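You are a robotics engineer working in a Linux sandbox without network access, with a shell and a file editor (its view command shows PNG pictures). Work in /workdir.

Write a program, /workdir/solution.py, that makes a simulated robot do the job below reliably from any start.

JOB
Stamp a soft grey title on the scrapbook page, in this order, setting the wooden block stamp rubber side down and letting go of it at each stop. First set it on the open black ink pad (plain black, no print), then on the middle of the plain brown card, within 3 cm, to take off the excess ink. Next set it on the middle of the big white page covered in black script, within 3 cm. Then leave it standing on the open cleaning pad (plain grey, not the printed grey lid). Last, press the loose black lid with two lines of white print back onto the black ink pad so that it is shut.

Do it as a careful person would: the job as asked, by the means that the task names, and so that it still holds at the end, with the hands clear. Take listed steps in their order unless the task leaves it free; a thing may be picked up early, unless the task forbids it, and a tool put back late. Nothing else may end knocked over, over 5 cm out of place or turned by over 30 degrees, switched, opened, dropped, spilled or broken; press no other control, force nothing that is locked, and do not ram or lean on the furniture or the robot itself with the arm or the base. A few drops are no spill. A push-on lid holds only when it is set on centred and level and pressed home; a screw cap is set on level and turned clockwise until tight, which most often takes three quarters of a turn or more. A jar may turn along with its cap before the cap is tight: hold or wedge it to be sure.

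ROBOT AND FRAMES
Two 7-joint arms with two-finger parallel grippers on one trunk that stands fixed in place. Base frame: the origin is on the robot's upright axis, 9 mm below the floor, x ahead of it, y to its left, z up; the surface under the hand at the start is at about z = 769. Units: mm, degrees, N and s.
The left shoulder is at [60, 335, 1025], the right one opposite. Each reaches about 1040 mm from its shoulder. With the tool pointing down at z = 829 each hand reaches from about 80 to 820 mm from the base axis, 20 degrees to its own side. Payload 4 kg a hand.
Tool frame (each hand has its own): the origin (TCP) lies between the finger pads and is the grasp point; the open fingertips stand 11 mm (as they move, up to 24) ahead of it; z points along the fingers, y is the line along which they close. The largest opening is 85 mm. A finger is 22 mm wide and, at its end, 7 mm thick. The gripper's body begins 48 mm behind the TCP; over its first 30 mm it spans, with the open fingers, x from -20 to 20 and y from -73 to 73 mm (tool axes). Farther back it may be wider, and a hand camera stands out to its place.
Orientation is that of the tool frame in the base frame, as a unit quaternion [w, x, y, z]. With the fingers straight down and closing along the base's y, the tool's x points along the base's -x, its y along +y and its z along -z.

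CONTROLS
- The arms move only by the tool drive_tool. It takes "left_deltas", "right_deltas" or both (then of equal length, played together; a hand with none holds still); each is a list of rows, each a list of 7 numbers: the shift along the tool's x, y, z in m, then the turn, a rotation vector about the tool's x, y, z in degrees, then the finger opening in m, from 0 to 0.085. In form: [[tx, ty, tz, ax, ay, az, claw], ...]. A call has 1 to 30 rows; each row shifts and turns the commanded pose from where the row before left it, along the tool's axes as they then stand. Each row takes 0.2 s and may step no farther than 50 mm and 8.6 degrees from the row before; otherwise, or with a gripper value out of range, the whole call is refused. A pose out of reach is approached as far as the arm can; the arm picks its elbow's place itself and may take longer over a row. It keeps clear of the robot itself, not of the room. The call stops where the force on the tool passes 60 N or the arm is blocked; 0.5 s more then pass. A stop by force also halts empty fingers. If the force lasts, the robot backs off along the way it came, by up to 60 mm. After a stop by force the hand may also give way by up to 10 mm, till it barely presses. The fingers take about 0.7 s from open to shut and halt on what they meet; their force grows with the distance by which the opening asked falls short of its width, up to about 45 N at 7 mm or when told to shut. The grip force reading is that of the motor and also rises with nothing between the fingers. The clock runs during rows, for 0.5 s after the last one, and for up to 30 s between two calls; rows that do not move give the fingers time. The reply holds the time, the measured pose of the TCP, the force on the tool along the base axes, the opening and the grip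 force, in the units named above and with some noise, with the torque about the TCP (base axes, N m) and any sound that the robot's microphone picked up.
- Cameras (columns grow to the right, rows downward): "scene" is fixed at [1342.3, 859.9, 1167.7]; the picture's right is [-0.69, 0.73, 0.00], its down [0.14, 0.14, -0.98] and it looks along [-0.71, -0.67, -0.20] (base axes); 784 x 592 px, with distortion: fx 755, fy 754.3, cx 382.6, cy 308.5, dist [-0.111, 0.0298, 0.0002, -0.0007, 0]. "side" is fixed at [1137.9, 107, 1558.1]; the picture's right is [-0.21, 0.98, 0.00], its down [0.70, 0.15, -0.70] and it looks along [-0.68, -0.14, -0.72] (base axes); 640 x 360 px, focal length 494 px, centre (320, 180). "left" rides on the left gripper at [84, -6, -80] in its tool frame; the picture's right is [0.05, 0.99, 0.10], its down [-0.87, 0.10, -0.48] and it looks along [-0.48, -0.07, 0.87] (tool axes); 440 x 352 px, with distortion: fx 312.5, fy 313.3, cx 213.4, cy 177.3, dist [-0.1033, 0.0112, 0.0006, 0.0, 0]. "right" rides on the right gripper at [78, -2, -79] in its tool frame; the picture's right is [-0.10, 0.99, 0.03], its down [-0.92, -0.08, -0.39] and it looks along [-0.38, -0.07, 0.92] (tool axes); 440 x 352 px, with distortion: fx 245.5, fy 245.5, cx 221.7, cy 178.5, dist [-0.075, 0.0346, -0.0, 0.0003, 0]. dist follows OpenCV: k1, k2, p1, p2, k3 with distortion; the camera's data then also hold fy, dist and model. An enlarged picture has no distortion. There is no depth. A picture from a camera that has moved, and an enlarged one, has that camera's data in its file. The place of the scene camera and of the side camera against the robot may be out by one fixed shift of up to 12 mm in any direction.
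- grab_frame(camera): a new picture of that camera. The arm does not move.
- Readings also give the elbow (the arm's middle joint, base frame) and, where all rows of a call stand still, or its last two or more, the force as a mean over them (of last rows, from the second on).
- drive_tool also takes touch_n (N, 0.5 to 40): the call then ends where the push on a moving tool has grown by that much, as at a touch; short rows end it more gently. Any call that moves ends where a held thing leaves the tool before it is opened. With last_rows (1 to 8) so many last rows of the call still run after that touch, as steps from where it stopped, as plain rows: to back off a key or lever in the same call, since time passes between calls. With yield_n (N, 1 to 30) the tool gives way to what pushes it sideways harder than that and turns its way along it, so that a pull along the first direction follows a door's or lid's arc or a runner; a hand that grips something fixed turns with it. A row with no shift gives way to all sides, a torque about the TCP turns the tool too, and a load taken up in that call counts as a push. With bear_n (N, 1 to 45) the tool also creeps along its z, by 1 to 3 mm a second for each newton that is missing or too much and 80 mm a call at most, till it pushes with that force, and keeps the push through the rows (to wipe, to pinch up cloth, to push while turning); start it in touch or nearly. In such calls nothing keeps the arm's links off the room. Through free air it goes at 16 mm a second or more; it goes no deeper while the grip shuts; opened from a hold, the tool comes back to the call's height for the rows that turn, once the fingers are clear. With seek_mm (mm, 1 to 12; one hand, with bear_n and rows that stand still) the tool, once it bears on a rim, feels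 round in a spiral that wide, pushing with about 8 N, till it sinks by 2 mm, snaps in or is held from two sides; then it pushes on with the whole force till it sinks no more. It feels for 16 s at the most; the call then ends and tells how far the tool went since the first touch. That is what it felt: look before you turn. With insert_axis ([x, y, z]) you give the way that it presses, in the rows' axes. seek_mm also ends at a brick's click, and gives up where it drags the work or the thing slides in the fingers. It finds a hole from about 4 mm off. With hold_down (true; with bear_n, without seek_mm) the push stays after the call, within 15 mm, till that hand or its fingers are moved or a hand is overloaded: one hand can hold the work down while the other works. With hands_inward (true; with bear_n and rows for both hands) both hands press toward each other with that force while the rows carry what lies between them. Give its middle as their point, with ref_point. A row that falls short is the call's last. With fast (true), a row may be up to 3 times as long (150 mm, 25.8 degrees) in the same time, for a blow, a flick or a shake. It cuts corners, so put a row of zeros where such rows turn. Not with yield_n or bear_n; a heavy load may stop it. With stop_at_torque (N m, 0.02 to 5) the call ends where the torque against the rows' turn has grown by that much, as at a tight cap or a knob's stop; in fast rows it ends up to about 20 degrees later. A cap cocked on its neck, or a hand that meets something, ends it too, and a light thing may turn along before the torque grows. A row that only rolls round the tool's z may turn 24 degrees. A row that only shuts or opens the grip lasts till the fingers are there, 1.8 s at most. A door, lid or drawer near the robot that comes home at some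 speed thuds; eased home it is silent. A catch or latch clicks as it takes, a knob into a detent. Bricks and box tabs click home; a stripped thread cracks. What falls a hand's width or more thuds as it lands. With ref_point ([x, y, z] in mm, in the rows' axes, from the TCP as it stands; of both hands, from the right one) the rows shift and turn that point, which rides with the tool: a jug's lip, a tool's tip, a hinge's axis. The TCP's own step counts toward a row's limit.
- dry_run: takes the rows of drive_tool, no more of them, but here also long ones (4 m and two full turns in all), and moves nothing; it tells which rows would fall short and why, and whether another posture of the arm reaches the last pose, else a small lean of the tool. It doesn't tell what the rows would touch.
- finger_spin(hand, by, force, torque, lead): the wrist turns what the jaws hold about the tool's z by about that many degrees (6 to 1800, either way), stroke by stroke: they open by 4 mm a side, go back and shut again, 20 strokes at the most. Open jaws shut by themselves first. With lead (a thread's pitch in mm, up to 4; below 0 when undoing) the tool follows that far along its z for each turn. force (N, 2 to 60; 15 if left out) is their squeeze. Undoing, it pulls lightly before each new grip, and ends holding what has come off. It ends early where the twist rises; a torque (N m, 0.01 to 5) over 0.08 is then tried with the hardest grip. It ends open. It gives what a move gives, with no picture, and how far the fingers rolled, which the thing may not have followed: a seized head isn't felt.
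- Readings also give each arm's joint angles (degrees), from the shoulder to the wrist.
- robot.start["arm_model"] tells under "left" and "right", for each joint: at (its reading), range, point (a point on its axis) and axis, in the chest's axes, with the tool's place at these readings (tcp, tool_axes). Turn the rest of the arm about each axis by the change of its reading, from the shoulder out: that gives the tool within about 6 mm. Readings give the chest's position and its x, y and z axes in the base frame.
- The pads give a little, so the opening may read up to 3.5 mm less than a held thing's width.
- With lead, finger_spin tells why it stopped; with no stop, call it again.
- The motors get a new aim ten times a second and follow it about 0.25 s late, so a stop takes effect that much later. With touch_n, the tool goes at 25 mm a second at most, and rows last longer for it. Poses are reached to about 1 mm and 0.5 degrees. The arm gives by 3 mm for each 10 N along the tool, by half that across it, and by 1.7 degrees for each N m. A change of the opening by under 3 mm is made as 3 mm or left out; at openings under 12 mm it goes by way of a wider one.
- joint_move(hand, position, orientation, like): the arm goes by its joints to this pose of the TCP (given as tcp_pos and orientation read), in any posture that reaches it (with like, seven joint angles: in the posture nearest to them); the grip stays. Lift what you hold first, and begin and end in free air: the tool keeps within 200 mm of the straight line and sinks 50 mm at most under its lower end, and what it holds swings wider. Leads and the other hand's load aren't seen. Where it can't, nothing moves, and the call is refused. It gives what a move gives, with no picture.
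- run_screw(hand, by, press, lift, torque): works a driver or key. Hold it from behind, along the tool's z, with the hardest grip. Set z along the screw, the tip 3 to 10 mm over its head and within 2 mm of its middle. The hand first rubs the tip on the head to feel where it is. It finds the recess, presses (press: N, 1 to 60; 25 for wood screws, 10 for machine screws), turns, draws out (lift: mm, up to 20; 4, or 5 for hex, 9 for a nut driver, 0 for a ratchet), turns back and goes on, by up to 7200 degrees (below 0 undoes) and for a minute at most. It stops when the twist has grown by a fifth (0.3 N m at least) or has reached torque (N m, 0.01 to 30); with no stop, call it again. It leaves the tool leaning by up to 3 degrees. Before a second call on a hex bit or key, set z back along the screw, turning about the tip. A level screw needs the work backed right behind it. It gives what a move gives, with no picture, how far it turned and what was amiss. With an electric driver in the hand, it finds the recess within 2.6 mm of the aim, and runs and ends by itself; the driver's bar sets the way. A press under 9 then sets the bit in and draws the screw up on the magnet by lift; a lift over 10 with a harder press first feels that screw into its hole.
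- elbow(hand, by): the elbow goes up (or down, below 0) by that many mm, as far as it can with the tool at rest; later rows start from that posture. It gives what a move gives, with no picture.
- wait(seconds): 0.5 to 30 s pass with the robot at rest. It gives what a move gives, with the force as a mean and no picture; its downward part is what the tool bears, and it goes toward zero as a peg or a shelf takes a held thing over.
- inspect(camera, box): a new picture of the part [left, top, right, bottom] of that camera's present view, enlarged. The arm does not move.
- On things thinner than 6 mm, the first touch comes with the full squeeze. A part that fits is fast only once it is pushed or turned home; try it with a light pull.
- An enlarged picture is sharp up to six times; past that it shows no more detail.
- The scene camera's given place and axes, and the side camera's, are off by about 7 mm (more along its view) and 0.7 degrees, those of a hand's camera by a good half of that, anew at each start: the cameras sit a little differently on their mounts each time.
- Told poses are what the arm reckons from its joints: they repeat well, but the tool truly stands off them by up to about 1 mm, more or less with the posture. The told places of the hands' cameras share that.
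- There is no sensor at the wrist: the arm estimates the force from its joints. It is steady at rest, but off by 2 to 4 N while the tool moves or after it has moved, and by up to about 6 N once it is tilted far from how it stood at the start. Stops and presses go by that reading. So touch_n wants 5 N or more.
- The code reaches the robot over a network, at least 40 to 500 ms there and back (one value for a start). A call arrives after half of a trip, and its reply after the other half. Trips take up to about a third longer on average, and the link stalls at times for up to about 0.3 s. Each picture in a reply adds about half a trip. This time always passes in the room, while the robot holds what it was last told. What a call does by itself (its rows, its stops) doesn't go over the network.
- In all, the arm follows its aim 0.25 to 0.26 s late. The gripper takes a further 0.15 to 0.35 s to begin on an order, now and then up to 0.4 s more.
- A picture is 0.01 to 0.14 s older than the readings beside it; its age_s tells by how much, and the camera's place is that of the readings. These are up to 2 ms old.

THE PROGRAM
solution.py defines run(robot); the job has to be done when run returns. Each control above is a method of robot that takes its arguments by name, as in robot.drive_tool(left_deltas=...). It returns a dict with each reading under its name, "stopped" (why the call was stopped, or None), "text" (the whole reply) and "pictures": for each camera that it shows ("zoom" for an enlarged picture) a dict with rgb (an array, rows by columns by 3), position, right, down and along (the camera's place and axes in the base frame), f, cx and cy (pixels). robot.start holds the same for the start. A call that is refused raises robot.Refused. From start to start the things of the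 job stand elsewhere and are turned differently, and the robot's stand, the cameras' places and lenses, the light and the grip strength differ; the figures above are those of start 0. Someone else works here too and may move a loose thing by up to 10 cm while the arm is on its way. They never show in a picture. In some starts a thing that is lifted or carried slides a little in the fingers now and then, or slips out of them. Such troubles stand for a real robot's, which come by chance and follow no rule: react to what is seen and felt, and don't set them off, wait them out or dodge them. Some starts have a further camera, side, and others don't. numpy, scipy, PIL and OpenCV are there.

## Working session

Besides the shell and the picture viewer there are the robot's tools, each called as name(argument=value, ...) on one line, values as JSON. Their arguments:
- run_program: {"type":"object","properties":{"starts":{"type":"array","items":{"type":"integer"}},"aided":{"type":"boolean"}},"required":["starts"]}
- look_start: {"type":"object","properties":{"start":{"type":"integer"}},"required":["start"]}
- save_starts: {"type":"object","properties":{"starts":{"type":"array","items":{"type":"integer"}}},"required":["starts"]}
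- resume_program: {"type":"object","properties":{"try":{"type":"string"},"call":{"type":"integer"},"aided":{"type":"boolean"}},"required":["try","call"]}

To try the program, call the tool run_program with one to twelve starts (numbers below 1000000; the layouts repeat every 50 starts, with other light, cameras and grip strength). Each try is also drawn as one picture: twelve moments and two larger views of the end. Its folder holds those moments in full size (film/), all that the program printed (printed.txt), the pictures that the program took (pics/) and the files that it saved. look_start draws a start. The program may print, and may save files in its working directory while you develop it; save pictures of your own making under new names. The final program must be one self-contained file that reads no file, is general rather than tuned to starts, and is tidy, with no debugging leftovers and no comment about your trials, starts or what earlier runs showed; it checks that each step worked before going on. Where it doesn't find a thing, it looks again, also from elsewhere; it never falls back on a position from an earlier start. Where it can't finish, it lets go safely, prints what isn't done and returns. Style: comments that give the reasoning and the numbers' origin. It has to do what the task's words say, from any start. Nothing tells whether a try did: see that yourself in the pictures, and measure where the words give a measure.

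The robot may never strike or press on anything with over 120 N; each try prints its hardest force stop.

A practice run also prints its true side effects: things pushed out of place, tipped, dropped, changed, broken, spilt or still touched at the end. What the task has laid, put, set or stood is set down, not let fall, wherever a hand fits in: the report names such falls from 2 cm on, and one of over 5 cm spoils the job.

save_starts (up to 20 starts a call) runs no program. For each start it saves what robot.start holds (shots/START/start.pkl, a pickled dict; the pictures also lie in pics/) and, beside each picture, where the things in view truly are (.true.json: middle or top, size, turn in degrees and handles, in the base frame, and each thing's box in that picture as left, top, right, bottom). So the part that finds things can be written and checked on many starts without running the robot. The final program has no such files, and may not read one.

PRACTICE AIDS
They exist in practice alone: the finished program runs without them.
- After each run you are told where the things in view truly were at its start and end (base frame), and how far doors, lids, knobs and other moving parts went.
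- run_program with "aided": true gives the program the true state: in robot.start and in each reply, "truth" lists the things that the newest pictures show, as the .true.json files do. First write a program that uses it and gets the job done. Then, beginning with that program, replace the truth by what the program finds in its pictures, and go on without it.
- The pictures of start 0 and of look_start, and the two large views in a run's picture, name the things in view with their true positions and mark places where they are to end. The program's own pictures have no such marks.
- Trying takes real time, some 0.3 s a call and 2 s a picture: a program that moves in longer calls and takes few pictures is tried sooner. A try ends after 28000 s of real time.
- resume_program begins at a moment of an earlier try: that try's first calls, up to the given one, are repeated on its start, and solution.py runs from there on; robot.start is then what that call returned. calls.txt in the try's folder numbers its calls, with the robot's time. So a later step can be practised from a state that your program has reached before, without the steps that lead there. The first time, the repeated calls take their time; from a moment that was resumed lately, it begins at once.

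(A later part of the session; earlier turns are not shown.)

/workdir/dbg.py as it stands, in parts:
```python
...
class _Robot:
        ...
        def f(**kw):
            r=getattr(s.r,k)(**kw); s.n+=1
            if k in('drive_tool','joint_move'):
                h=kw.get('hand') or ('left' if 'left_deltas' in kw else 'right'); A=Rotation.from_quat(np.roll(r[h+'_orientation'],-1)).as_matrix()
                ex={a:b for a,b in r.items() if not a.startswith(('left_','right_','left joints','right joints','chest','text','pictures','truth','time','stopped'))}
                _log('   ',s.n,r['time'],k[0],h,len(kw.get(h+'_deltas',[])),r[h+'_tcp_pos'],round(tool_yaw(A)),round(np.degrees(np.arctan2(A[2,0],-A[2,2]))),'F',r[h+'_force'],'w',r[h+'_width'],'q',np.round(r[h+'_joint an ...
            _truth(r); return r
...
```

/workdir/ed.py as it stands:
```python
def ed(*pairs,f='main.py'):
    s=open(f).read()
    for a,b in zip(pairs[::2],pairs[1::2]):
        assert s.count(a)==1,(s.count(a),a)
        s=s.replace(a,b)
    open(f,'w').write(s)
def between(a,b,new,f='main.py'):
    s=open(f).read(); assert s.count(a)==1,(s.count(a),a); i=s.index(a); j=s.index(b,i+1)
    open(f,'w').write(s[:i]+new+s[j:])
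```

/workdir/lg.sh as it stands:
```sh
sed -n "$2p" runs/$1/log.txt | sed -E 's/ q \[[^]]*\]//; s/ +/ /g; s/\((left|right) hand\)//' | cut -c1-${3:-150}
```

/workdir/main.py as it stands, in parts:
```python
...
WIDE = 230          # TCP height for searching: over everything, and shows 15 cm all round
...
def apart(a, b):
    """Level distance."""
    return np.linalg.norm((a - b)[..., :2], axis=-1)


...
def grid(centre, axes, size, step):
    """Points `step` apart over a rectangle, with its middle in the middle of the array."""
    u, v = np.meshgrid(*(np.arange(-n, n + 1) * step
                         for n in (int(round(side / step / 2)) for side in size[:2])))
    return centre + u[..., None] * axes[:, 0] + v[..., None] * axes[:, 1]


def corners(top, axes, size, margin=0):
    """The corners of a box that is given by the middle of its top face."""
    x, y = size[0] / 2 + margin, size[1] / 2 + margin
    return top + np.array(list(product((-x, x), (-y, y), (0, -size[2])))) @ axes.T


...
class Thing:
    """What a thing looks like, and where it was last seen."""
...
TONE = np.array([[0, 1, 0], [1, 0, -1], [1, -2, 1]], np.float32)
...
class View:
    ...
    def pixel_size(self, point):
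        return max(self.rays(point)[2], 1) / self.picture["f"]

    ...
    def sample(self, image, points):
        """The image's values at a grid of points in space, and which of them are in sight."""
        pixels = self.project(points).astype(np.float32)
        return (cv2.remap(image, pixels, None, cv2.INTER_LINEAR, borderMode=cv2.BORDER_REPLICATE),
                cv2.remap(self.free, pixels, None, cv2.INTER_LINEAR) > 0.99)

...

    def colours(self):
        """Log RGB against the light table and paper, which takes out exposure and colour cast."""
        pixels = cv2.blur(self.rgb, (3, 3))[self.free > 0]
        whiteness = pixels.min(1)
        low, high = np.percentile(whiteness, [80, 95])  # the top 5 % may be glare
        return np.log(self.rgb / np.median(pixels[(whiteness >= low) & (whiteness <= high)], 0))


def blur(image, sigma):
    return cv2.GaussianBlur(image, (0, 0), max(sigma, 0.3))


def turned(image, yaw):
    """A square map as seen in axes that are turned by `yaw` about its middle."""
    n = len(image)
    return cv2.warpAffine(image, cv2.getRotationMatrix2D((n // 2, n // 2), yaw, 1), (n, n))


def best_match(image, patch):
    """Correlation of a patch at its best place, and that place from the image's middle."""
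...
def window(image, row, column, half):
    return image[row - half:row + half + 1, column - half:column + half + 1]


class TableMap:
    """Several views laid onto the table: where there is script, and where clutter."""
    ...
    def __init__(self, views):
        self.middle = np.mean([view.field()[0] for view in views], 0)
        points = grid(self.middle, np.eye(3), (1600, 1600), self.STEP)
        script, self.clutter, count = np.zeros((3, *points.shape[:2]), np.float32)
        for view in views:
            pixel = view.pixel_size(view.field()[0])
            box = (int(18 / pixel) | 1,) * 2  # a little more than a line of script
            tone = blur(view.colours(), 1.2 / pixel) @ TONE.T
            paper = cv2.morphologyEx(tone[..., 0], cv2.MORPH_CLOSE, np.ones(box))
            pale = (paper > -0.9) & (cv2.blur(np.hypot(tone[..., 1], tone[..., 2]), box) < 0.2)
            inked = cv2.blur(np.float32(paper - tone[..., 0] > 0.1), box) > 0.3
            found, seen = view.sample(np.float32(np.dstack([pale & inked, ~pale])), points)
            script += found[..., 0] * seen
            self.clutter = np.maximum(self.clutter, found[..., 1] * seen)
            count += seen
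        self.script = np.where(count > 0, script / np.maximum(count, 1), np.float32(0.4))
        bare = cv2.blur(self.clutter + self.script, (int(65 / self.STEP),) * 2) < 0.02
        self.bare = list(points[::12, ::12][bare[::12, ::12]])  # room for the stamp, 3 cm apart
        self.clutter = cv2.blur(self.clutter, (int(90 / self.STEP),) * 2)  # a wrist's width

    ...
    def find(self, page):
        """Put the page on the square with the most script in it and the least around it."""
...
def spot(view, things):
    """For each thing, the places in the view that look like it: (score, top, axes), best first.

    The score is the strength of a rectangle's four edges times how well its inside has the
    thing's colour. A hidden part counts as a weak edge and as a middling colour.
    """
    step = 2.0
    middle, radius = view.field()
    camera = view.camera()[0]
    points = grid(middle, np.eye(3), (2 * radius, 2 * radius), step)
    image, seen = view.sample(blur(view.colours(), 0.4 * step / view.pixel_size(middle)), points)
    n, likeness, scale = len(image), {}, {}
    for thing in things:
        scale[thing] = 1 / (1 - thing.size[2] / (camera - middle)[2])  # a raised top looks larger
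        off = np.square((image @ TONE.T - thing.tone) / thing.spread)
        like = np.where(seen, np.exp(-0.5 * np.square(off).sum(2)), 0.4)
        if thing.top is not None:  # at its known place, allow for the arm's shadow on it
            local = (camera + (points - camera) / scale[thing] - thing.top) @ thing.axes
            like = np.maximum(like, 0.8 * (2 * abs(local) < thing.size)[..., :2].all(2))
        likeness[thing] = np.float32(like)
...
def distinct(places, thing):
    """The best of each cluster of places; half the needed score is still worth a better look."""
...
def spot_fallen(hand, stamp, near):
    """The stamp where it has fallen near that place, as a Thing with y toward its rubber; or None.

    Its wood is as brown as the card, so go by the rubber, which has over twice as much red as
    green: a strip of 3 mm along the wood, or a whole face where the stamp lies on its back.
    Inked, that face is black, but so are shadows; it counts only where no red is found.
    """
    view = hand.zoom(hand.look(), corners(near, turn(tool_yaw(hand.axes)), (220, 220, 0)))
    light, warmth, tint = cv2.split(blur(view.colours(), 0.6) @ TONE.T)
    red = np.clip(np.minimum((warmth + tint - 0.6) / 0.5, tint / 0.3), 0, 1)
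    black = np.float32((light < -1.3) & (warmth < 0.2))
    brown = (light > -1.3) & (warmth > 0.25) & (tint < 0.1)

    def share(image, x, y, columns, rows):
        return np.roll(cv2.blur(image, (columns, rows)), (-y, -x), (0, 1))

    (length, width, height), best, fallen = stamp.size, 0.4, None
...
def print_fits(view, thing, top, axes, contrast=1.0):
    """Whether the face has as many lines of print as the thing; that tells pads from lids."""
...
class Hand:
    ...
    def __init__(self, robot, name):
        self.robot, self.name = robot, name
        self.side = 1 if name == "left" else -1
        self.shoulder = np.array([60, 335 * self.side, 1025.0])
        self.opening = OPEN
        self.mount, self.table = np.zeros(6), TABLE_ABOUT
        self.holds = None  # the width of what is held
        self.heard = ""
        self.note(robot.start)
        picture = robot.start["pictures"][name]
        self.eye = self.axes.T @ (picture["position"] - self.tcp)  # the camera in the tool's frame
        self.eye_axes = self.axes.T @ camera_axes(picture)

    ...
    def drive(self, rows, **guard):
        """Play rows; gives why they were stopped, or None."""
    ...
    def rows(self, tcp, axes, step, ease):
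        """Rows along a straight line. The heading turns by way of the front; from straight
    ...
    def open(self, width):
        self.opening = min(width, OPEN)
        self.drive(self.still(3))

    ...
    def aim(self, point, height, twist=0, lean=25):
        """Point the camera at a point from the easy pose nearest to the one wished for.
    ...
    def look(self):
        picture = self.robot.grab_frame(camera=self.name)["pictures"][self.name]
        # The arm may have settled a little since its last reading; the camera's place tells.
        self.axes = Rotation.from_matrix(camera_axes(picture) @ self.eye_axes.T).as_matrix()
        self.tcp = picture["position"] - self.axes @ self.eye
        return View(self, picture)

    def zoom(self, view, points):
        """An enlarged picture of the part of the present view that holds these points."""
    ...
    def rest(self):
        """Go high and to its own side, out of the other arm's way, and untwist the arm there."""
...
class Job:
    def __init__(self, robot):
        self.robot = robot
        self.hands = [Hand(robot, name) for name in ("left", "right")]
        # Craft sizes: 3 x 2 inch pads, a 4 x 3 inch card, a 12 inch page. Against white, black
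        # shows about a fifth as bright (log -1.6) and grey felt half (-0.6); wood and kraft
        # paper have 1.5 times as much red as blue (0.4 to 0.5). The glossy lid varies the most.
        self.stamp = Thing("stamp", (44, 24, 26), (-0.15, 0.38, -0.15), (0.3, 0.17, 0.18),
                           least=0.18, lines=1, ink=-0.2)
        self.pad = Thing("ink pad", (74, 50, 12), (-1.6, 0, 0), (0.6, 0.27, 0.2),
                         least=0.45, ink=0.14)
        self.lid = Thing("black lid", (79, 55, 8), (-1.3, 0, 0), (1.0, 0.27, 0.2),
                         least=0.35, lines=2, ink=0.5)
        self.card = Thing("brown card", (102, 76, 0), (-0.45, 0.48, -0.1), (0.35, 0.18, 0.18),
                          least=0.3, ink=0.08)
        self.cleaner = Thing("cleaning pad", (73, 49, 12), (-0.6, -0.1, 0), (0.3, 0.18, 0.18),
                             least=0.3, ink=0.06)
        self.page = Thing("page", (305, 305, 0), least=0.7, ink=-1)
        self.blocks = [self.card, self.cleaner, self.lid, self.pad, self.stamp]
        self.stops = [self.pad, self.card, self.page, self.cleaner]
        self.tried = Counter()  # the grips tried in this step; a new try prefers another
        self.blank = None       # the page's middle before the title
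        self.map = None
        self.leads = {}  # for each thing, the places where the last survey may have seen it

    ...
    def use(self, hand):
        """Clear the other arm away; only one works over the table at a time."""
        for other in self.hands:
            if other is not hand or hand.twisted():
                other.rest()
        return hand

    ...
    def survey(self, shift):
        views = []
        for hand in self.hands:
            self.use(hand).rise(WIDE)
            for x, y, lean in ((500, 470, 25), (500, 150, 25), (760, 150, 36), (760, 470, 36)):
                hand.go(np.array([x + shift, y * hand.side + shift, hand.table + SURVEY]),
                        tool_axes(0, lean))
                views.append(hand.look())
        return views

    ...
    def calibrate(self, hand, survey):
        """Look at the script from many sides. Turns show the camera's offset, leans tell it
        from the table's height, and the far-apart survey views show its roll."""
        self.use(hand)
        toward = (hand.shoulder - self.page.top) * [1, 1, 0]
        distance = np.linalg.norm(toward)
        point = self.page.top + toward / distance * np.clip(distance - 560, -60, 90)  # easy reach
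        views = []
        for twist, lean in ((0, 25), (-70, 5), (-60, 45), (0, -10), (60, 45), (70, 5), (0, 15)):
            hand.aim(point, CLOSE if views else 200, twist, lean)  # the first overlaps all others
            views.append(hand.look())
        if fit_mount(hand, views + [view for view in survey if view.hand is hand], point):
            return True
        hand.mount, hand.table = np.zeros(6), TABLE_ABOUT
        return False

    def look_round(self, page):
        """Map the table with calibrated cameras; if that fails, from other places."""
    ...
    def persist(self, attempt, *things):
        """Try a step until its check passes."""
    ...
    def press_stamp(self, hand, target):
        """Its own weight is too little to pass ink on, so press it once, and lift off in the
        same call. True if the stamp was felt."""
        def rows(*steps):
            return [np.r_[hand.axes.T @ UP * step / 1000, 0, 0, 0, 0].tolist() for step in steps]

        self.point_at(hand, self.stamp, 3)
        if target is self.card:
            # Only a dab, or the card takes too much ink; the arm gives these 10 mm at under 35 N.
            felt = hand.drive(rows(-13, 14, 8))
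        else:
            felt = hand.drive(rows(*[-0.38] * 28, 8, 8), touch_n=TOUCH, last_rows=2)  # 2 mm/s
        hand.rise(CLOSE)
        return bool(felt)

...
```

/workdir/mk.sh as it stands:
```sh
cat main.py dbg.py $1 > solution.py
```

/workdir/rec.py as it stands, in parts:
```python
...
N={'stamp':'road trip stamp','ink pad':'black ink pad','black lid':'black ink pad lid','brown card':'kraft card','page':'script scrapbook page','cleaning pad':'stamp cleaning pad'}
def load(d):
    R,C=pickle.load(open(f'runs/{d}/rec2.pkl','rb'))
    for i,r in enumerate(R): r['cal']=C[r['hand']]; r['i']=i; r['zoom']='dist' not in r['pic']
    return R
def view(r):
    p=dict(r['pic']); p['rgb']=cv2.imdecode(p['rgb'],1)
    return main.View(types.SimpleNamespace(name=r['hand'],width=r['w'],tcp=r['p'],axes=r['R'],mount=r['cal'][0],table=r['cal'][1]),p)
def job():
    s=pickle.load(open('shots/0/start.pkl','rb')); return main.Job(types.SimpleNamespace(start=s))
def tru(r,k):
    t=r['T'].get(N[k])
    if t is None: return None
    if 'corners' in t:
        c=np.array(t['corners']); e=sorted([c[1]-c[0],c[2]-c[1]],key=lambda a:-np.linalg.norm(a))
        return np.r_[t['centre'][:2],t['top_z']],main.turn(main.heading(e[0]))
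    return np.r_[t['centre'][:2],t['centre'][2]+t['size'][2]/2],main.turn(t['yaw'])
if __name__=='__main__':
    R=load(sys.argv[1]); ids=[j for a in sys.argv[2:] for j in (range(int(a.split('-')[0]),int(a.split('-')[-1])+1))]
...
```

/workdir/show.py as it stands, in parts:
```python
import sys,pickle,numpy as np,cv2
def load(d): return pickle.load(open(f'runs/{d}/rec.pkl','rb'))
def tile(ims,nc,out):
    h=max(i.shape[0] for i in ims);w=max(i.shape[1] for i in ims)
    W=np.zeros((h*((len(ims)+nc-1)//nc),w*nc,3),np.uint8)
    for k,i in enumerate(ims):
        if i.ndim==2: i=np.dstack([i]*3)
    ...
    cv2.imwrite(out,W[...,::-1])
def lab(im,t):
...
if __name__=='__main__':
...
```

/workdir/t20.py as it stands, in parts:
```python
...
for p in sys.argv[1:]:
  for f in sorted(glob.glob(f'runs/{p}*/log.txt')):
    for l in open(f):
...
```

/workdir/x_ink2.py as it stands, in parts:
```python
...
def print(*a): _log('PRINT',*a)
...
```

```bash
cd /workdir && cat > t21.py <<'EOF'
from rec import *
from main import *
R=load(sys.argv[1]); J=job()
t,A=tru(R[-1],'stamp'); ims=[]
for r in R[:8]:
    v=view(r); f=spot(v,[J.stamp])[J.stamp]
    im,seen=v.sample(v.colours(),grid(t,A,(40,20),1))
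    print(r['i'],round(seen.mean(),1),np.median(im@TONE.T,(0,1)) if seen.mean()>0.5 else '',[(round(a,2),b[:2].round().tolist(),int(print_fits(v,J.stamp,b,c,0.4))) for a,b,c in f[:4]])
    if seen.mean()>0.5: ims.append(lab(v.rgb-8,str(r['i'])))
for i in map(int,sys.argv[2:]): ims.append(lab(view(R[i]).rgb-8,str(i)))
tile(ims,3,'o.png')
EOF
python3 t21.py 031_start126 38 41 42; sh lg.sh 031_start126 55,60
```

```text
0 0.0  [(0.26, [622.0, 413.0], 0)]
1 1.0 [-0.15  0.27 -0.13] [(0.36, [646.0, -16.0], 1), (0.22, [623.0, 390.0], 0)]
2 0.0  []
3 0.0  []
4 0.0  [(0.17, [516.0, -582.0], 0), (0.12, [585.0, -410.0], 0), (0.1, [742.0, -644.0], 1), (0.1, [590.0, -445.0], 0)]
5 1.0 [-0.18  0.29 -0.06] [(0.33, [649.0, -20.0], 1)]
6 0.2  []
7 0.0  []
 74 140.3 d right 5 [605.0, -39.9, 998.0] 29 25 F [0.2, 2.4, -1.7] w 85.2 
SPOT #34 [[(0.1, [646.0, -15.0])]]
SEE stamp False #34 None 
SPOT_FALLEN #36 None [648.0, -17.0, 781.0]
 78 145.8 d right 20 [500.7, -539.7, 1058.4] 0 15 F [-0.1, 1.8, 0.3] w 85.2 
 79 148.0 d left 8 [570.1, 401.5, 997.4] 8 25 F [1.0, 1.3, -2.4] w 85.2 
```

View /workdir/o.png

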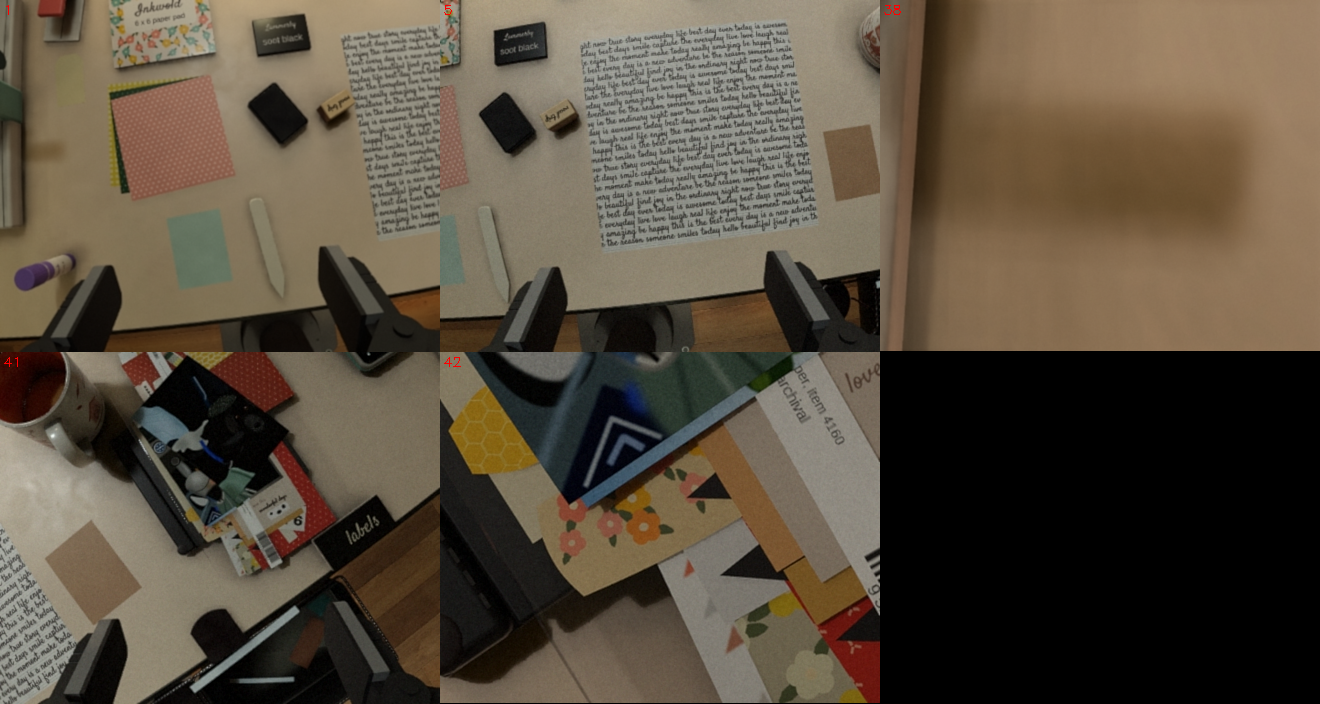

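```bash
cd /workdir && cat > t22.py <<'EOF'
from rec import *
from main import *
import glob,os
from multiprocessing import Pool
J=job()
def one(d):
    try: R=load(d[5:])
    except Exception: return []
    out=[]
    for th in J.blocks:
        for r in R:
            if r['tag']=='see '+th.name and not r['zoom'] and tru(r,th.name):
                v=view(r); t,A=tru(r,th.name)
                im,seen=v.sample(v.colours(),grid(t,A,np.multiply(th.size,0.8),1))
                if seen.mean()<0.9: continue
                f=spot(v,[th])[th]
                out.append((th.name,d[5:].replace('_start','/'),r['i'],max([a for a,b,c in f if apart(b,t)<10],default=0),max([a for a,b,c in f if apart(b,t)>30],default=0),np.median(im@TONE.T,(0,1))))
                break
    return out
if __name__=='__main__':
    ds={d.split('start')[1]:d for d in sorted(glob.glob('runs/0*')) if os.path.exists(d+'/rec2.pkl') and 'CALIB' in open(d+'/log.txt').read()}
    O=sum(Pool(4).map(one,ds.values()),[])
    for th in J.blocks:
        o=sorted([x for x in O if x[0]==th.name],key=lambda x:x[3]); T=np.array([x[5] for x in o])
        print(th.name,len(o),'least',th.least,'tone',T.min(0),np.median(T,0),T.max(0),'false max',round(max(x[4] for x in o),2))
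        print('   ',[(x[1],x[2],round(x[3],2),x[5].round(2)) for x in o[:4]].__repr__().replace('array','').replace(', dtype=float32',''))
EOF
python3 t22.py; nproc; python3 rec.py 031_start126 34 36
```

```text
brown card 43 least 0.3 tone [-0.55  0.36 -0.27] [-0.42  0.47 -0.12] [-0.28  0.59  0.01] false max 0
    [('024/23', 26, 0.36, ([-0.3 ,  0.55, -0.26])), ('026/0', 26, 0.38, ([-0.28,  0.55, -0.24])), ('031/129', 26, 0.4, ([-0.33,  0.56, -0.11])), ('019/7', 26, 0.41, ([-0.37,  0.46, -0.02]))]
cleaning pad 43 least 0.3 tone [-0.74 -0.29 -0.12] [-0.57 -0.18 -0.03] [-0.36  0.05  0.13] false max 0.41
    [('031/126', 28, 0.34, ([-0.68, -0.29,  0.06])), ('019/7', 28, 0.35, ([-0.36, -0.04,  0.09])), ('018/3', 28, 0.36, ([-0.7 , -0.24, -0.02])), ('018/4', 28, 0.39, ([-0.62,  0.05,  0.13]))]
black lid 43 least 0.35 tone [-1.79 -0.22 -0.15] [-1.2  -0.11 -0.03] [-0.17  0.17  0.14] false max 0.8
    [('019/8', 30, 0.34, ([-0.17, -0.09, -0.11])), ('018/4', 30, 0.51, ([-0.82,  0.17,  0.14])), ('016/33', 30, 0.58, ([-0.71, -0.07,  0.03])), ('031/126', 30, 0.62, ([-1.65, -0.22,  0.05]))]
ink pad 43 least 0.45 tone [-1.98 -0.19 -0.12] [-1.76 -0.09 -0.03] [-1.5   0.07  0.1 ] false max 0.38
    [('031/126', 32, 0.66, ([-1.96, -0.19,  0.05])), ('018/26', 32, 0.68, ([-1.89, -0.15, -0.1 ])), ('022/14', 32, 0.69, ([-1.76, -0.12,  0.04])), ('018/3', 32, 0.71, ([-1.84, -0.19, -0.07]))]
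stamp 43 least 0.18 tone [-0.78  0.18 -0.31] [-0.21  0.35 -0.19] [-0.03  0.57 -0.05] false max 0.21
    [('022/14', 34, 0, ([-0.78,  0.57, -0.17])), ('031/126', 34, 0.1, ([-0.26,  0.18, -0.1 ])), ('030/29', 35, 0.22, ([-0.18,  0.24, -0.11])), ('031/112', 34, 0.23, ([-0.28,  0.24, -0.15]))]
2
```

View /workdir/o.png

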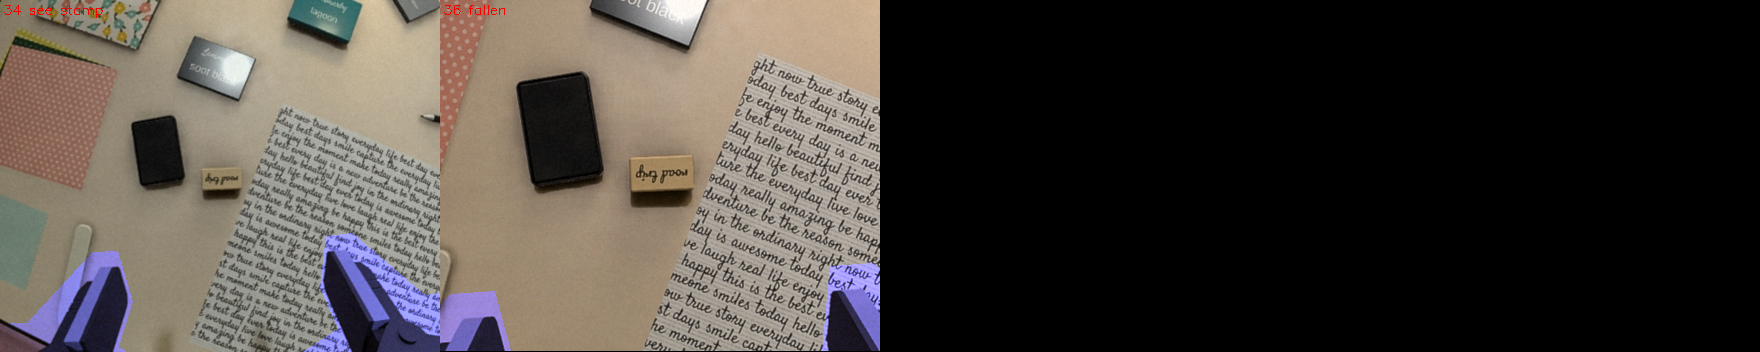

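```bash
cd /workdir && cat > t23.py <<'EOF'
from rec import *
from main import *
import glob,os
from multiprocessing import Pool
J=job()
def runs():
    return list({d.split('start')[1]:d for d in sorted(glob.glob('runs/0*')) if os.path.exists(d+'/rec2.pkl') and 'CALIB' in open(d+'/log.txt').read()}.values())
def paper(v,r):
    t,A=tru(r,'page'); im,seen=v.sample(cv2.blur(v.rgb,(2,2)),grid(t,A,(280,280),2))
    if seen.mean()<0.15: return None
    p=im[seen]; w=p.min(1); lo,hi=np.percentile(w,[60,90])
    return np.log(np.median(p[(w>=lo)&(w<=hi)],0))@TONE.T
def one(d):
    R=load(d[5:]); out=[]; P={'left':[],'right':[]}; C={'left':[],'right':[]}
    T={}
    for r in R[:40][::-1]: T.update(r['T'])
    R=[dict(r,T=T) for r in R[:38] if not r['zoom']]
    for r in R:
        p=paper(view(r),r)
        if p is not None:
            P[r['hand']].append(p)
            if r['tag']=='calib': C[r['hand']].append(p)
    for r in R:
        if r['tag']=='calib': continue
        v=view(r); col=v.colours(); p=paper(v,r)
        for th in J.blocks:
            if not tru(r,th.name): continue
            t,A=tru(r,th.name); g=grid(t,A,np.multiply(th.size,0.8),2)
            im,seen=v.sample(col,g)
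            if seen.mean()<0.9: continue
            raw=np.median(np.log(v.sample(v.rgb,g)[0])@TONE.T,(0,1))
            out.append((th.name,np.r_[np.median(im@TONE.T,(0,1)),raw-p if p is not None else [np.nan]*3,raw-np.median(C[r['hand']],0),raw]))
    return out,[np.std(P[h],0) for h in P]
if __name__=='__main__':
    O=Pool(2).map(one,runs()); print('paper sd within a camera',np.median([x[1] for x in O],(0,1)),np.max([x[1] for x in O],(0,1)))
    O=sum([x[0] for x in O],[])
    for th in J.blocks:
        T=np.array([x[1] for x in O if x[0]==th.name]); print(th.name,len(T)); print(np.nanpercentile(T,[1,50,99],axis=0).round(2))
EOF
python3 t23.py
```

```text
paper sd within a camera [0.04 0.   0.  ] [0.12 0.02 0.01]
brown card 192
[[-1.28  0.36 -0.31 -1.27  0.43 -0.23 -1.2   0.43 -0.23  3.9   0.45 -0.35]
 [-0.44  0.5  -0.13 -0.41  0.56 -0.12 -0.41  0.56 -0.12  4.77  0.67 -0.11]
 [-0.25  0.95  0.01 -0.22  0.98 -0.01 -0.24  0.98 -0.01  5.1   1.07  0.06]]
cleaning pad 361
[[-0.72 -0.29 -0.11 -0.59 -0.11 -0.01 -0.65 -0.1  -0.01  4.41 -0.15 -0.15]
 [-0.54 -0.16 -0.03 -0.47 -0.07  0.01 -0.48 -0.07  0.01  4.71  0.03 -0.  ]
 [-0.31 -0.02  0.11 -0.35 -0.04  0.04 -0.29 -0.04  0.04  5.08  0.16  0.15]]
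black lid 362
[[-2.17 -0.23 -0.14 -2.05 -0.1  -0.05 -2.05 -0.1  -0.05  3.05 -0.08 -0.16]
 [-1.39 -0.07 -0.03 -1.24  0.03  0.   -1.32  0.03  0.    3.87  0.13 -0.02]
 [ 0.19  0.13  0.11  0.3   0.16  0.04  0.28  0.16  0.04  5.48  0.35  0.14]]
ink pad 404
[[-2.01 -0.19 -0.14 -1.89 -0.04 -0.04 -1.96 -0.04 -0.05  3.18 -0.07 -0.17]
 [-1.69 -0.08 -0.02 -1.63  0.01  0.01 -1.65  0.01  0.01  3.54  0.11 -0.  ]
 [-1.38  0.05  0.11 -1.39  0.06  0.06 -1.36  0.06  0.06  3.94  0.27  0.15]]
stamp 344
[[-0.54  0.18 -0.33 -0.44  0.34 -0.26 -0.46  0.33 -0.26  4.63  0.34 -0.41]
 [-0.23  0.34 -0.18 -0.18  0.42 -0.15 -0.19  0.42 -0.14  5.    0.52 -0.15]
 [ 0.03  0.55 -0.03 -0.02  0.55 -0.06 -0.03  0.54 -0.06  5.34  0.72 -0.  ]]
```

```bash
cd /workdir && python3 - <<'EOF'
from ed import *
between('''    def colours(self):''','''def blur(image''','''    def colours(self, cast=None):
        """Log RGB against the light table and paper, which takes out exposure and colour cast.
        A tan table would pass for a cast, so give the camera's own where the hue matters."""
        white = whitest(cv2.blur(self.rgb, (3, 3))[self.free > 0])
        return np.log(self.rgb / (white if cast is None else white[1] * cast))


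def whitest(pixels):
    whiteness = pixels.min(1)
    low, high = np.percentile(whiteness, [80, 95])  # the top 5 % may be glare
    return np.median(pixels[(whiteness >= low) & (whiteness <= high)], 0)


''')
ed('''    image, seen = view.sample(blur(view.colours(), 0.4 * step / view.pixel_size(middle)), points)
''','''    image = blur(view.colours(view.hand.cast), 0.4 * step / view.pixel_size(middle))
    image, seen = view.sample(image, points)
''',
'blur(view.colours(), 0.6)','blur(view.colours(hand.cast), 0.6)',
'''        self.holds = None  # the width of what is held
''','''        self.cast = None   # the colour that its camera gives to white paper
        self.holds = None  # the width of what is held
''',
'''view.hand is hand], point):
            return True
''','''view.hand is hand], point):
            paper, seen = views[0].sample(views[0].rgb, grid(point, self.page.axes, (90, 90), 1))
            white = whitest(paper[seen])
            hand.cast = white / white[1]
            return True
''',
'(-0.15, 0.38, -0.15), (0.3, 0.17, 0.18)','(-0.25, 0.44, -0.15), (0.4, 0.2, 0.18)',
'(-1.6, 0, 0), (0.6, 0.27, 0.2)','(-1.65, 0, 0), (0.6, 0.2, 0.15)',
'(-1.3, 0, 0), (1.0, 0.27, 0.2)','(-1.3, 0, 0), (1.1, 0.25, 0.15)',
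'(-0.45, 0.48, -0.1), (0.35, 0.18, 0.18)','(-0.45, 0.58, -0.1), (0.4, 0.22, 0.2)',
'(-0.6, -0.1, 0), (0.3, 0.18, 0.18)','(-0.55, -0.07, 0), (0.32, 0.13, 0.13)')
ed("    return R\ndef view","""    cast={}
    for r in R:
        if r['tag']=='calib' and r['hand'] not in cast:
            v=view(r); p,s=v.sample(v.rgb,main.grid(*r['known']['page'],(200,200),1)); w=main.whitest(p[s]); cast[r['hand']]=w/w[1]
    for r in R: r['cast']=cast.get(r['hand'])
    return R
def view""","mount=r['cal'][0],","cast=r.get('cast'),mount=r['cal'][0],",f='rec.py')
EOF
python3 t22.py; python3 - <<'EOF'
from t23 import *
for d in ['031_start126','031_start129','031_start103']:
    R=load(d); r=[r for r in R if r['tag']=='see page' and r['zoom']][0]; r['T']=R[-1]['T']; v=view(r)
    print(np.log(whitest(v.rgb.reshape(-1,3)))@TONE.T, np.log(r['cast'])@TONE.T)
EOF
```

```text
brown card 43 least 0.3 tone [-0.55  0.36 -0.27] [-0.42  0.47 -0.12] [-0.28  0.59  0.01] false max 0.17
    [('031/129', 26, 0.41, ([-0.33,  0.56, -0.11])), ('019/7', 26, 0.41, ([-0.37,  0.46, -0.02])), ('030/34', 26, 0.42, ([-0.31,  0.49, -0.1 ])), ('026/17', 26, 0.42, ([-0.35,  0.52, -0.16]))]
cleaning pad 43 least 0.3 tone [-0.74 -0.29 -0.12] [-0.57 -0.18 -0.03] [-0.36  0.05  0.13] false max 0.4
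    [('019/7', 28, 0.41, ([-0.36, -0.04,  0.09])), ('019/20', 28, 0.42, ([-0.7 , -0.21, -0.04])), ('018/3', 28, 0.42, ([-0.7 , -0.24, -0.02])), ('020/9', 28, 0.43, ([-0.51, -0.18, -0.05]))]
black lid 43 least 0.35 tone [-1.79 -0.22 -0.15] [-1.2  -0.11 -0.03] [-0.17  0.17  0.14] false max 0.81
    [('019/8', 30, 0.41, ([-0.17, -0.09, -0.11])), ('016/33', 30, 0.6, ([-0.71, -0.07,  0.03])), ('018/4', 30, 0.67, ([-0.82,  0.17,  0.14])), ('021/15', 30, 0.68, ([-0.79, -0.08, -0.11]))]
ink pad 43 least 0.45 tone [-1.98 -0.19 -0.12] [-1.76 -0.09 -0.03] [-1.5   0.07  0.1 ] false max 0.34
    [('022/14', 32, 0.71, ([-1.76, -0.12,  0.04])), ('031/129', 33, 0.71, ([-1.65, -0.02,  0.01])), ('026/19', 32, 0.73, ([-1.73, -0.07,  0.07])), ('019/8', 34, 0.73, ([-1.9 , -0.03, -0.07]))]
stamp 43 least 0.18 tone [-0.78  0.18 -0.31] [-0.21  0.35 -0.19] [-0.03  0.57 -0.05] false max 0.32
    [('022/14', 34, 0.17, ([-0.78,  0.57, -0.17])), ('031/126', 34, 0.31, ([-0.26,  0.18, -0.1 ])), ('031/129', 35, 0.34, ([-0.16,  0.47, -0.24])), ('028/30', 34, 0.35, ([-0.25,  0.36, -0.13]))]
[ 5.09  0.1  -0.  ] [ 0.    0.04 -0.05]
[ 5.36  0.11 -0.05] [0.   0.15 0.06]
[ 5.12  0.12 -0.06] [ 0.    0.08 -0.12]
```

```bash
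cd /workdir && cat > t24.py <<'EOF'
from t23 import *
def one(d):
    R=load(d[5:]); T={}
    for r in R[:40][::-1]: T.update(r['T'])
    views=[view(r) for r in R[:8]]; out={}
    places={t:[] for t in J.blocks}
    for v in views:
        for th,f in spot(v,J.blocks).items():
            for s,top,ax in f: places[th].append((s*(1 if print_fits(v,th,top,ax,0.4) else 0.6),top))
    for th in J.blocks:
        t=tru({'T':T},th.name)[0]; L=distinct(places[th],th)
        k=[i for i,p in enumerate(L) if apart(p[1],t)<25]
        out[th.name]=(round(L[k[0]][0],2) if k else 0,round(max([p[0] for p in L if apart(p[1],t)>=25],default=0),2),k[0] if k else 9,d.split('start')[1])
    out['page']=page(views)+(d.split('start')[1],)
    return out
def page(views):
    m=TableMap(views); p=Thing('p',(305,305,0)); lo,hi=0.3,1
    for _ in range(6):
        p.least=(lo+hi)/2
        if m.find(p): lo=p.least
        else: hi=p.least
    return round(lo,2),0,len(m.bare)
if __name__=='__main__':
    O=Pool(2).map(one,runs())
    for k in O[0]: print(k,'low',sorted(o[k] for o in O)[:3],'close',sorted((o[k] for o in O),key=lambda a:a[0]-a[1] if k!='page' else a[2])[:4])
EOF
time python3 t24.py
```

```text
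brown card low [(0.38, 0, 0, '34'), (0.41, 0, 0, '7'), (0.43, 0, 0, '17')] close [(0.47, 0.32, 0, '19'), (0.55, 0.33, 0, '27'), (0.44, 0.21, 0, '129'), (0.56, 0.28, 0, '111')]
cleaning pad low [(0.45, 0.21, 0, '31'), (0.45, 0.28, 0, '112'), (0.46, 0, 0, '7')] close [(0.47, 0.33, 0, '10'), (0.45, 0.28, 0, '112'), (0.53, 0.34, 0, '16'), (0.45, 0.21, 0, '31')]
black lid low [(0.32, 0.47, 3, '8'), (0.61, 0.45, 0, '7'), (0.64, 0.46, 0, '23')] close [(0.32, 0.47, 3, '8'), (0.61, 0.45, 0, '7'), (0.64, 0.46, 0, '23'), (0.69, 0.48, 0, '114')]
ink pad low [(0.57, 0.3, 0, '114'), (0.7, 0.3, 0, '19'), (0.71, 0.33, 0, '129')] close [(0.57, 0.3, 0, '114'), (0.76, 0.44, 0, '4'), (0.73, 0.41, 0, '32'), (0.71, 0.38, 0, '34')]
stamp low [(0.17, 0.3, 6, '9'), (0.39, 0.19, 0, '109'), (0.4, 0.22, 0, '32')] close [(0.17, 0.3, 6, '9'), (0.46, 0.33, 0, '2'), (0.4, 0.25, 0, '19'), (0.45, 0.3, 0, '126')]
page low [(0.77, 0, 305, '5'), (0.81, 0, 359, '126'), (0.86, 0, 209, '114')] close [(0.87, 0, 162, '118'), (0.92, 0, 166, '19'), (0.95, 0, 180, '14'), (0.86, 0, 209, '114')]
real	1m58.627s
user	3m37.038s
sys	0m6.662s
```

```bash
cd /workdir && sed -i 's/v.sample(v.colours(),/v.sample(v.colours(r["cast"]),/' t21.py && python3 t21.py 020_start9; grep -c "SEE stamp False" runs/020_start9/log.txt; cat > t25.py <<'EOF'
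from t24 import *
def one(d):
    R=load(d[5:]); views=[view(r) for r in R[:8]]
    near=[view(r) for r in R if r['tag']=='page'][:4]
    return page(views)[0],page(near)[0],page(views)[2],d.split('start')[1]
if __name__=='__main__':
    O=Pool(2).map(one,runs())
    for k in range(3): print(sorted(O,key=lambda a:a[k])[:4])
EOF
python3 t25.py; sed -i 's/tone\[..., 2\]), box) < 0.2)/tone[..., 2]), box) < 0.3)/' main.py; python3 t25.py
```

```text
0 0.0  [(0.23, [673.0, 601.0], 0), (0.22, [375.0, 414.0], 0), (0.17, [399.0, 362.0], 1)]
1 0.0  [(0.17, [476.0, 9.0], 1), (0.11, [750.0, 236.0], 1), (0.11, [777.0, 173.0], 0)]
2 0.0  [(0.12, [1185.0, 130.0], 0), (0.11, [761.0, 235.0], 1), (0.09, [772.0, 8.0], 0)]
3 0.0  [(0.23, [1193.0, 344.0], 0), (0.2, [830.0, 597.0], 0), (0.17, [1188.0, 389.0], 0), (0.15, [1190.0, 306.0], 0)]
4 1.0 [-0.42 -0.06 -0.01] [(0.39, [812.0, -616.0], 0), (0.36, [788.0, -734.0], 0), (0.31, [490.0, -591.0], 0), (0.3, [806.0, -677.0], 1)]
5 1.0 [-0.44 -0.05 -0.01] [(0.16, [475.0, -3.0], 0), (0.16, [560.0, -445.0], 0), (0.15, [512.0, -447.0], 0), (0.14, [564.0, -403.0], 0)]
6 1.0 [-0.5  -0.06 -0.01] [(0.14, [1188.0, -71.0], 0), (0.1, [761.0, 129.0], 1)]
7 0.7 [-0.49 -0.06 -0.01] [(0.1, [781.0, -630.0], 0), (0.1, [876.0, -409.0], 1)]
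0
[(0.77, 0.9, 305, '5'), (0.81, 0.95, 359, '126'), (0.86, 0.9, 209, '114'), (0.87, 0.89, 162, '118')]
[(0.9, 0.89, 332, '6'), (0.89, 0.89, 305, '12'), (0.87, 0.89, 162, '118'), (0.77, 0.9, 305, '5')]
[(0.87, 0.89, 162, '118'), (0.92, 0.92, 166, '19'), (0.95, 0.92, 180, '14'), (0.86, 0.9, 209, '114')]
[(0.89, 0.89, 326, '12'), (0.89, 0.89, 309, '118'), (0.9, 0.9, 409, '4'), (0.9, 0.9, 336, '20')]
[(0.9, 0.89, 339, '6'), (0.89, 0.89, 326, '12'), (0.89, 0.89, 309, '118'), (0.9, 0.9, 409, '4')]
[(0.92, 0.92, 223, '19'), (0.95, 0.93, 237, '14'), (0.93, 0.95, 237, '114'), (0.91, 0.91, 256, '10')]
```

View /workdir/o.png

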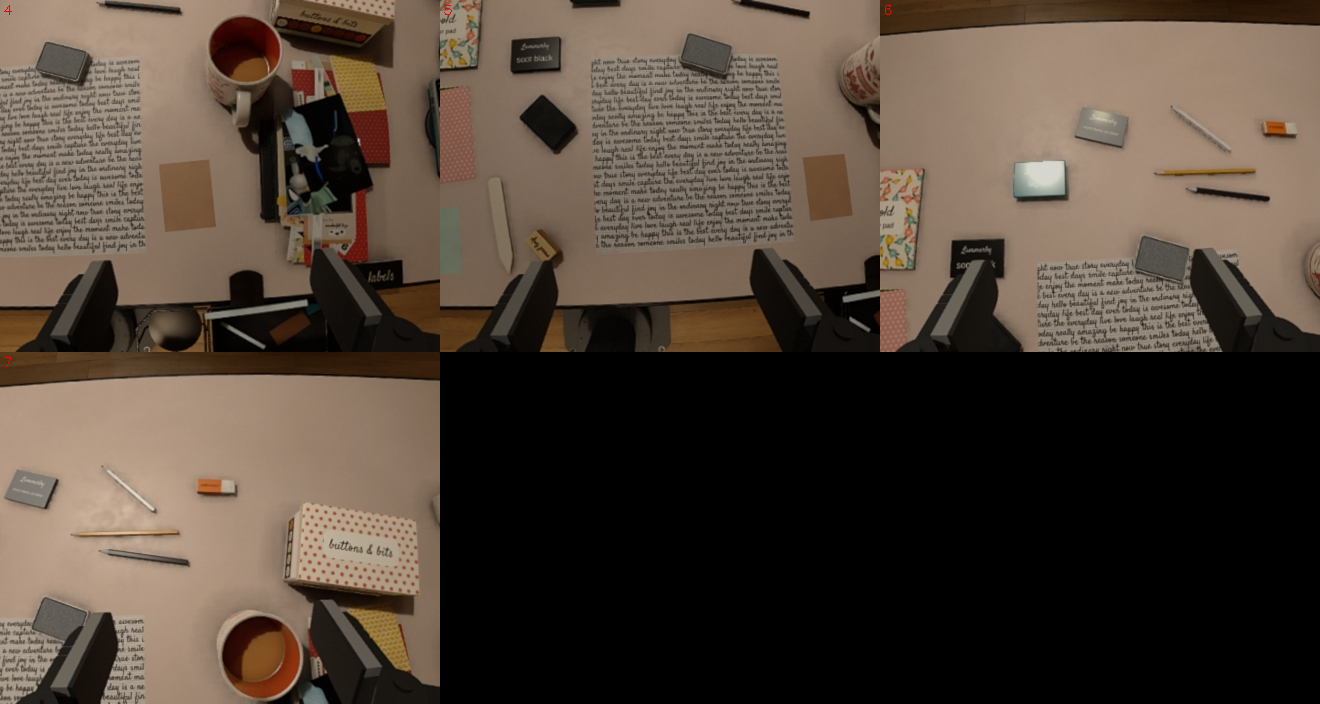

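```bash
cd /workdir; grep -n -B3 -A2 "MOVED kraft" runs/031_start118/log.txt | sed -E 's/ q \[[^]]*\]//; s/ +/ /g; s/\{.*//' | cut -c1-130; python3 - <<'EOF'
import pickle,glob
from main import *
for d in sorted(glob.glob('runs/031*')):
    I=pickle.load(open(d+'/ink.pkl','rb')); o=[]
    for ink in I[1:]:
        m=len(I[0])//2; before=window(I[0],m,m,90)
        _,shift,ink=max(((*best_match(im,before),im) for im in (turned(ink,y) for y in np.arange(-5,5,0.25))),key=lambda f:f[0])
        new=cv2.getRectSubPix(ink,before.shape,tuple(shift[:2]+m))-cv2.dilate(before,np.ones((3,3)))
        o.append(round(float(np.sort(new.ravel())[-150]),2))
    print(d[14:],o,end='; ')
EOF
```

```text
140-SEAT_IN_HAND #55 [1.43 0.41 9.29] d [-1.39 1.06 2.17] [0.72 2.45 0.69] ERR [-0.28 -0.62 1.23] yaw -0.6 tilt 2.7/2
141- 133 236.1 d right 8 [556.2, -459.4, 818.6] -46 16 F [-0.9, 1.1, 3.0] w 16.5 stopped in row 6 (right hand): the held thing lef
142- MOVED road trip stamp [508.0, -410.0, 802.0] -46.0 -> [546.0, -456.0, 779.0] -50.0 3
143: MOVED kraft card [561.0, -465.0, 766.0] None -> [582.0, -484.0, 766.0] None None
144-PRINT Trouble with the stamp: it slipped out of the fingers. Looking again.
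145- 134 237.7 d right 3 [556.1, -459.2, 818.5] -46 17 F [-0.9, 0.8, 2.0] w 32.0 
103 [0.01, 0.27]; 109 [0.27]; 111 [0.2]; 112 [0.38]; 114 [0.33]; 118 [0.01, 0.33]; 126 []; 129 [0.27]; 
```

```bash
cd /workdir && python3 - <<'EOF'
from ed import *
ed('''            # Only a dab, or the card takes too much ink; the arm gives these 10 mm at under 35 N.
            felt = hand.drive(rows(-13, 14, 8))
''','''            # Only a dab, or the card takes too much ink; the arm gives these 6 mm at about 20 N.
            felt = hand.drive(rows(*[-0.5] * 6, -6, 14, 8))
''','((500, 470, 25), (500, 150, 25),','((450, 470, 25), (450, 150, 25),')
EOF
cat > x_false.py <<'EOF'

def _run(s):
    for hand in s.hands: hand.rest()
    s.persist(s.look_round,s.page); C=[]
    for hand in s.hands:
        s.use(hand)
        for y in (60,270,480,690):
            for x in (450,680,900):
                hand.aim(np.array([x,y*hand.side,hand.table]),WIDE); _TAG[0]='grid'; v=hand.look()
                for th,f in spot(v,s.blocks).items():
                    for sc,top,ax in f[:4]:
                        if sc>(0.1 if th is s.stamp else 0.7*th.least):
                            z=hand.zoom(v,corners(top,ax,th.size,9)); C.append((th.name,sc,top,ax,z.id,v.id))
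    _pk.dump(C,open('cand.pkl','wb'))
Job.run=_run
EOF
sh mk.sh x_false.py
```

```text
(no output)
```

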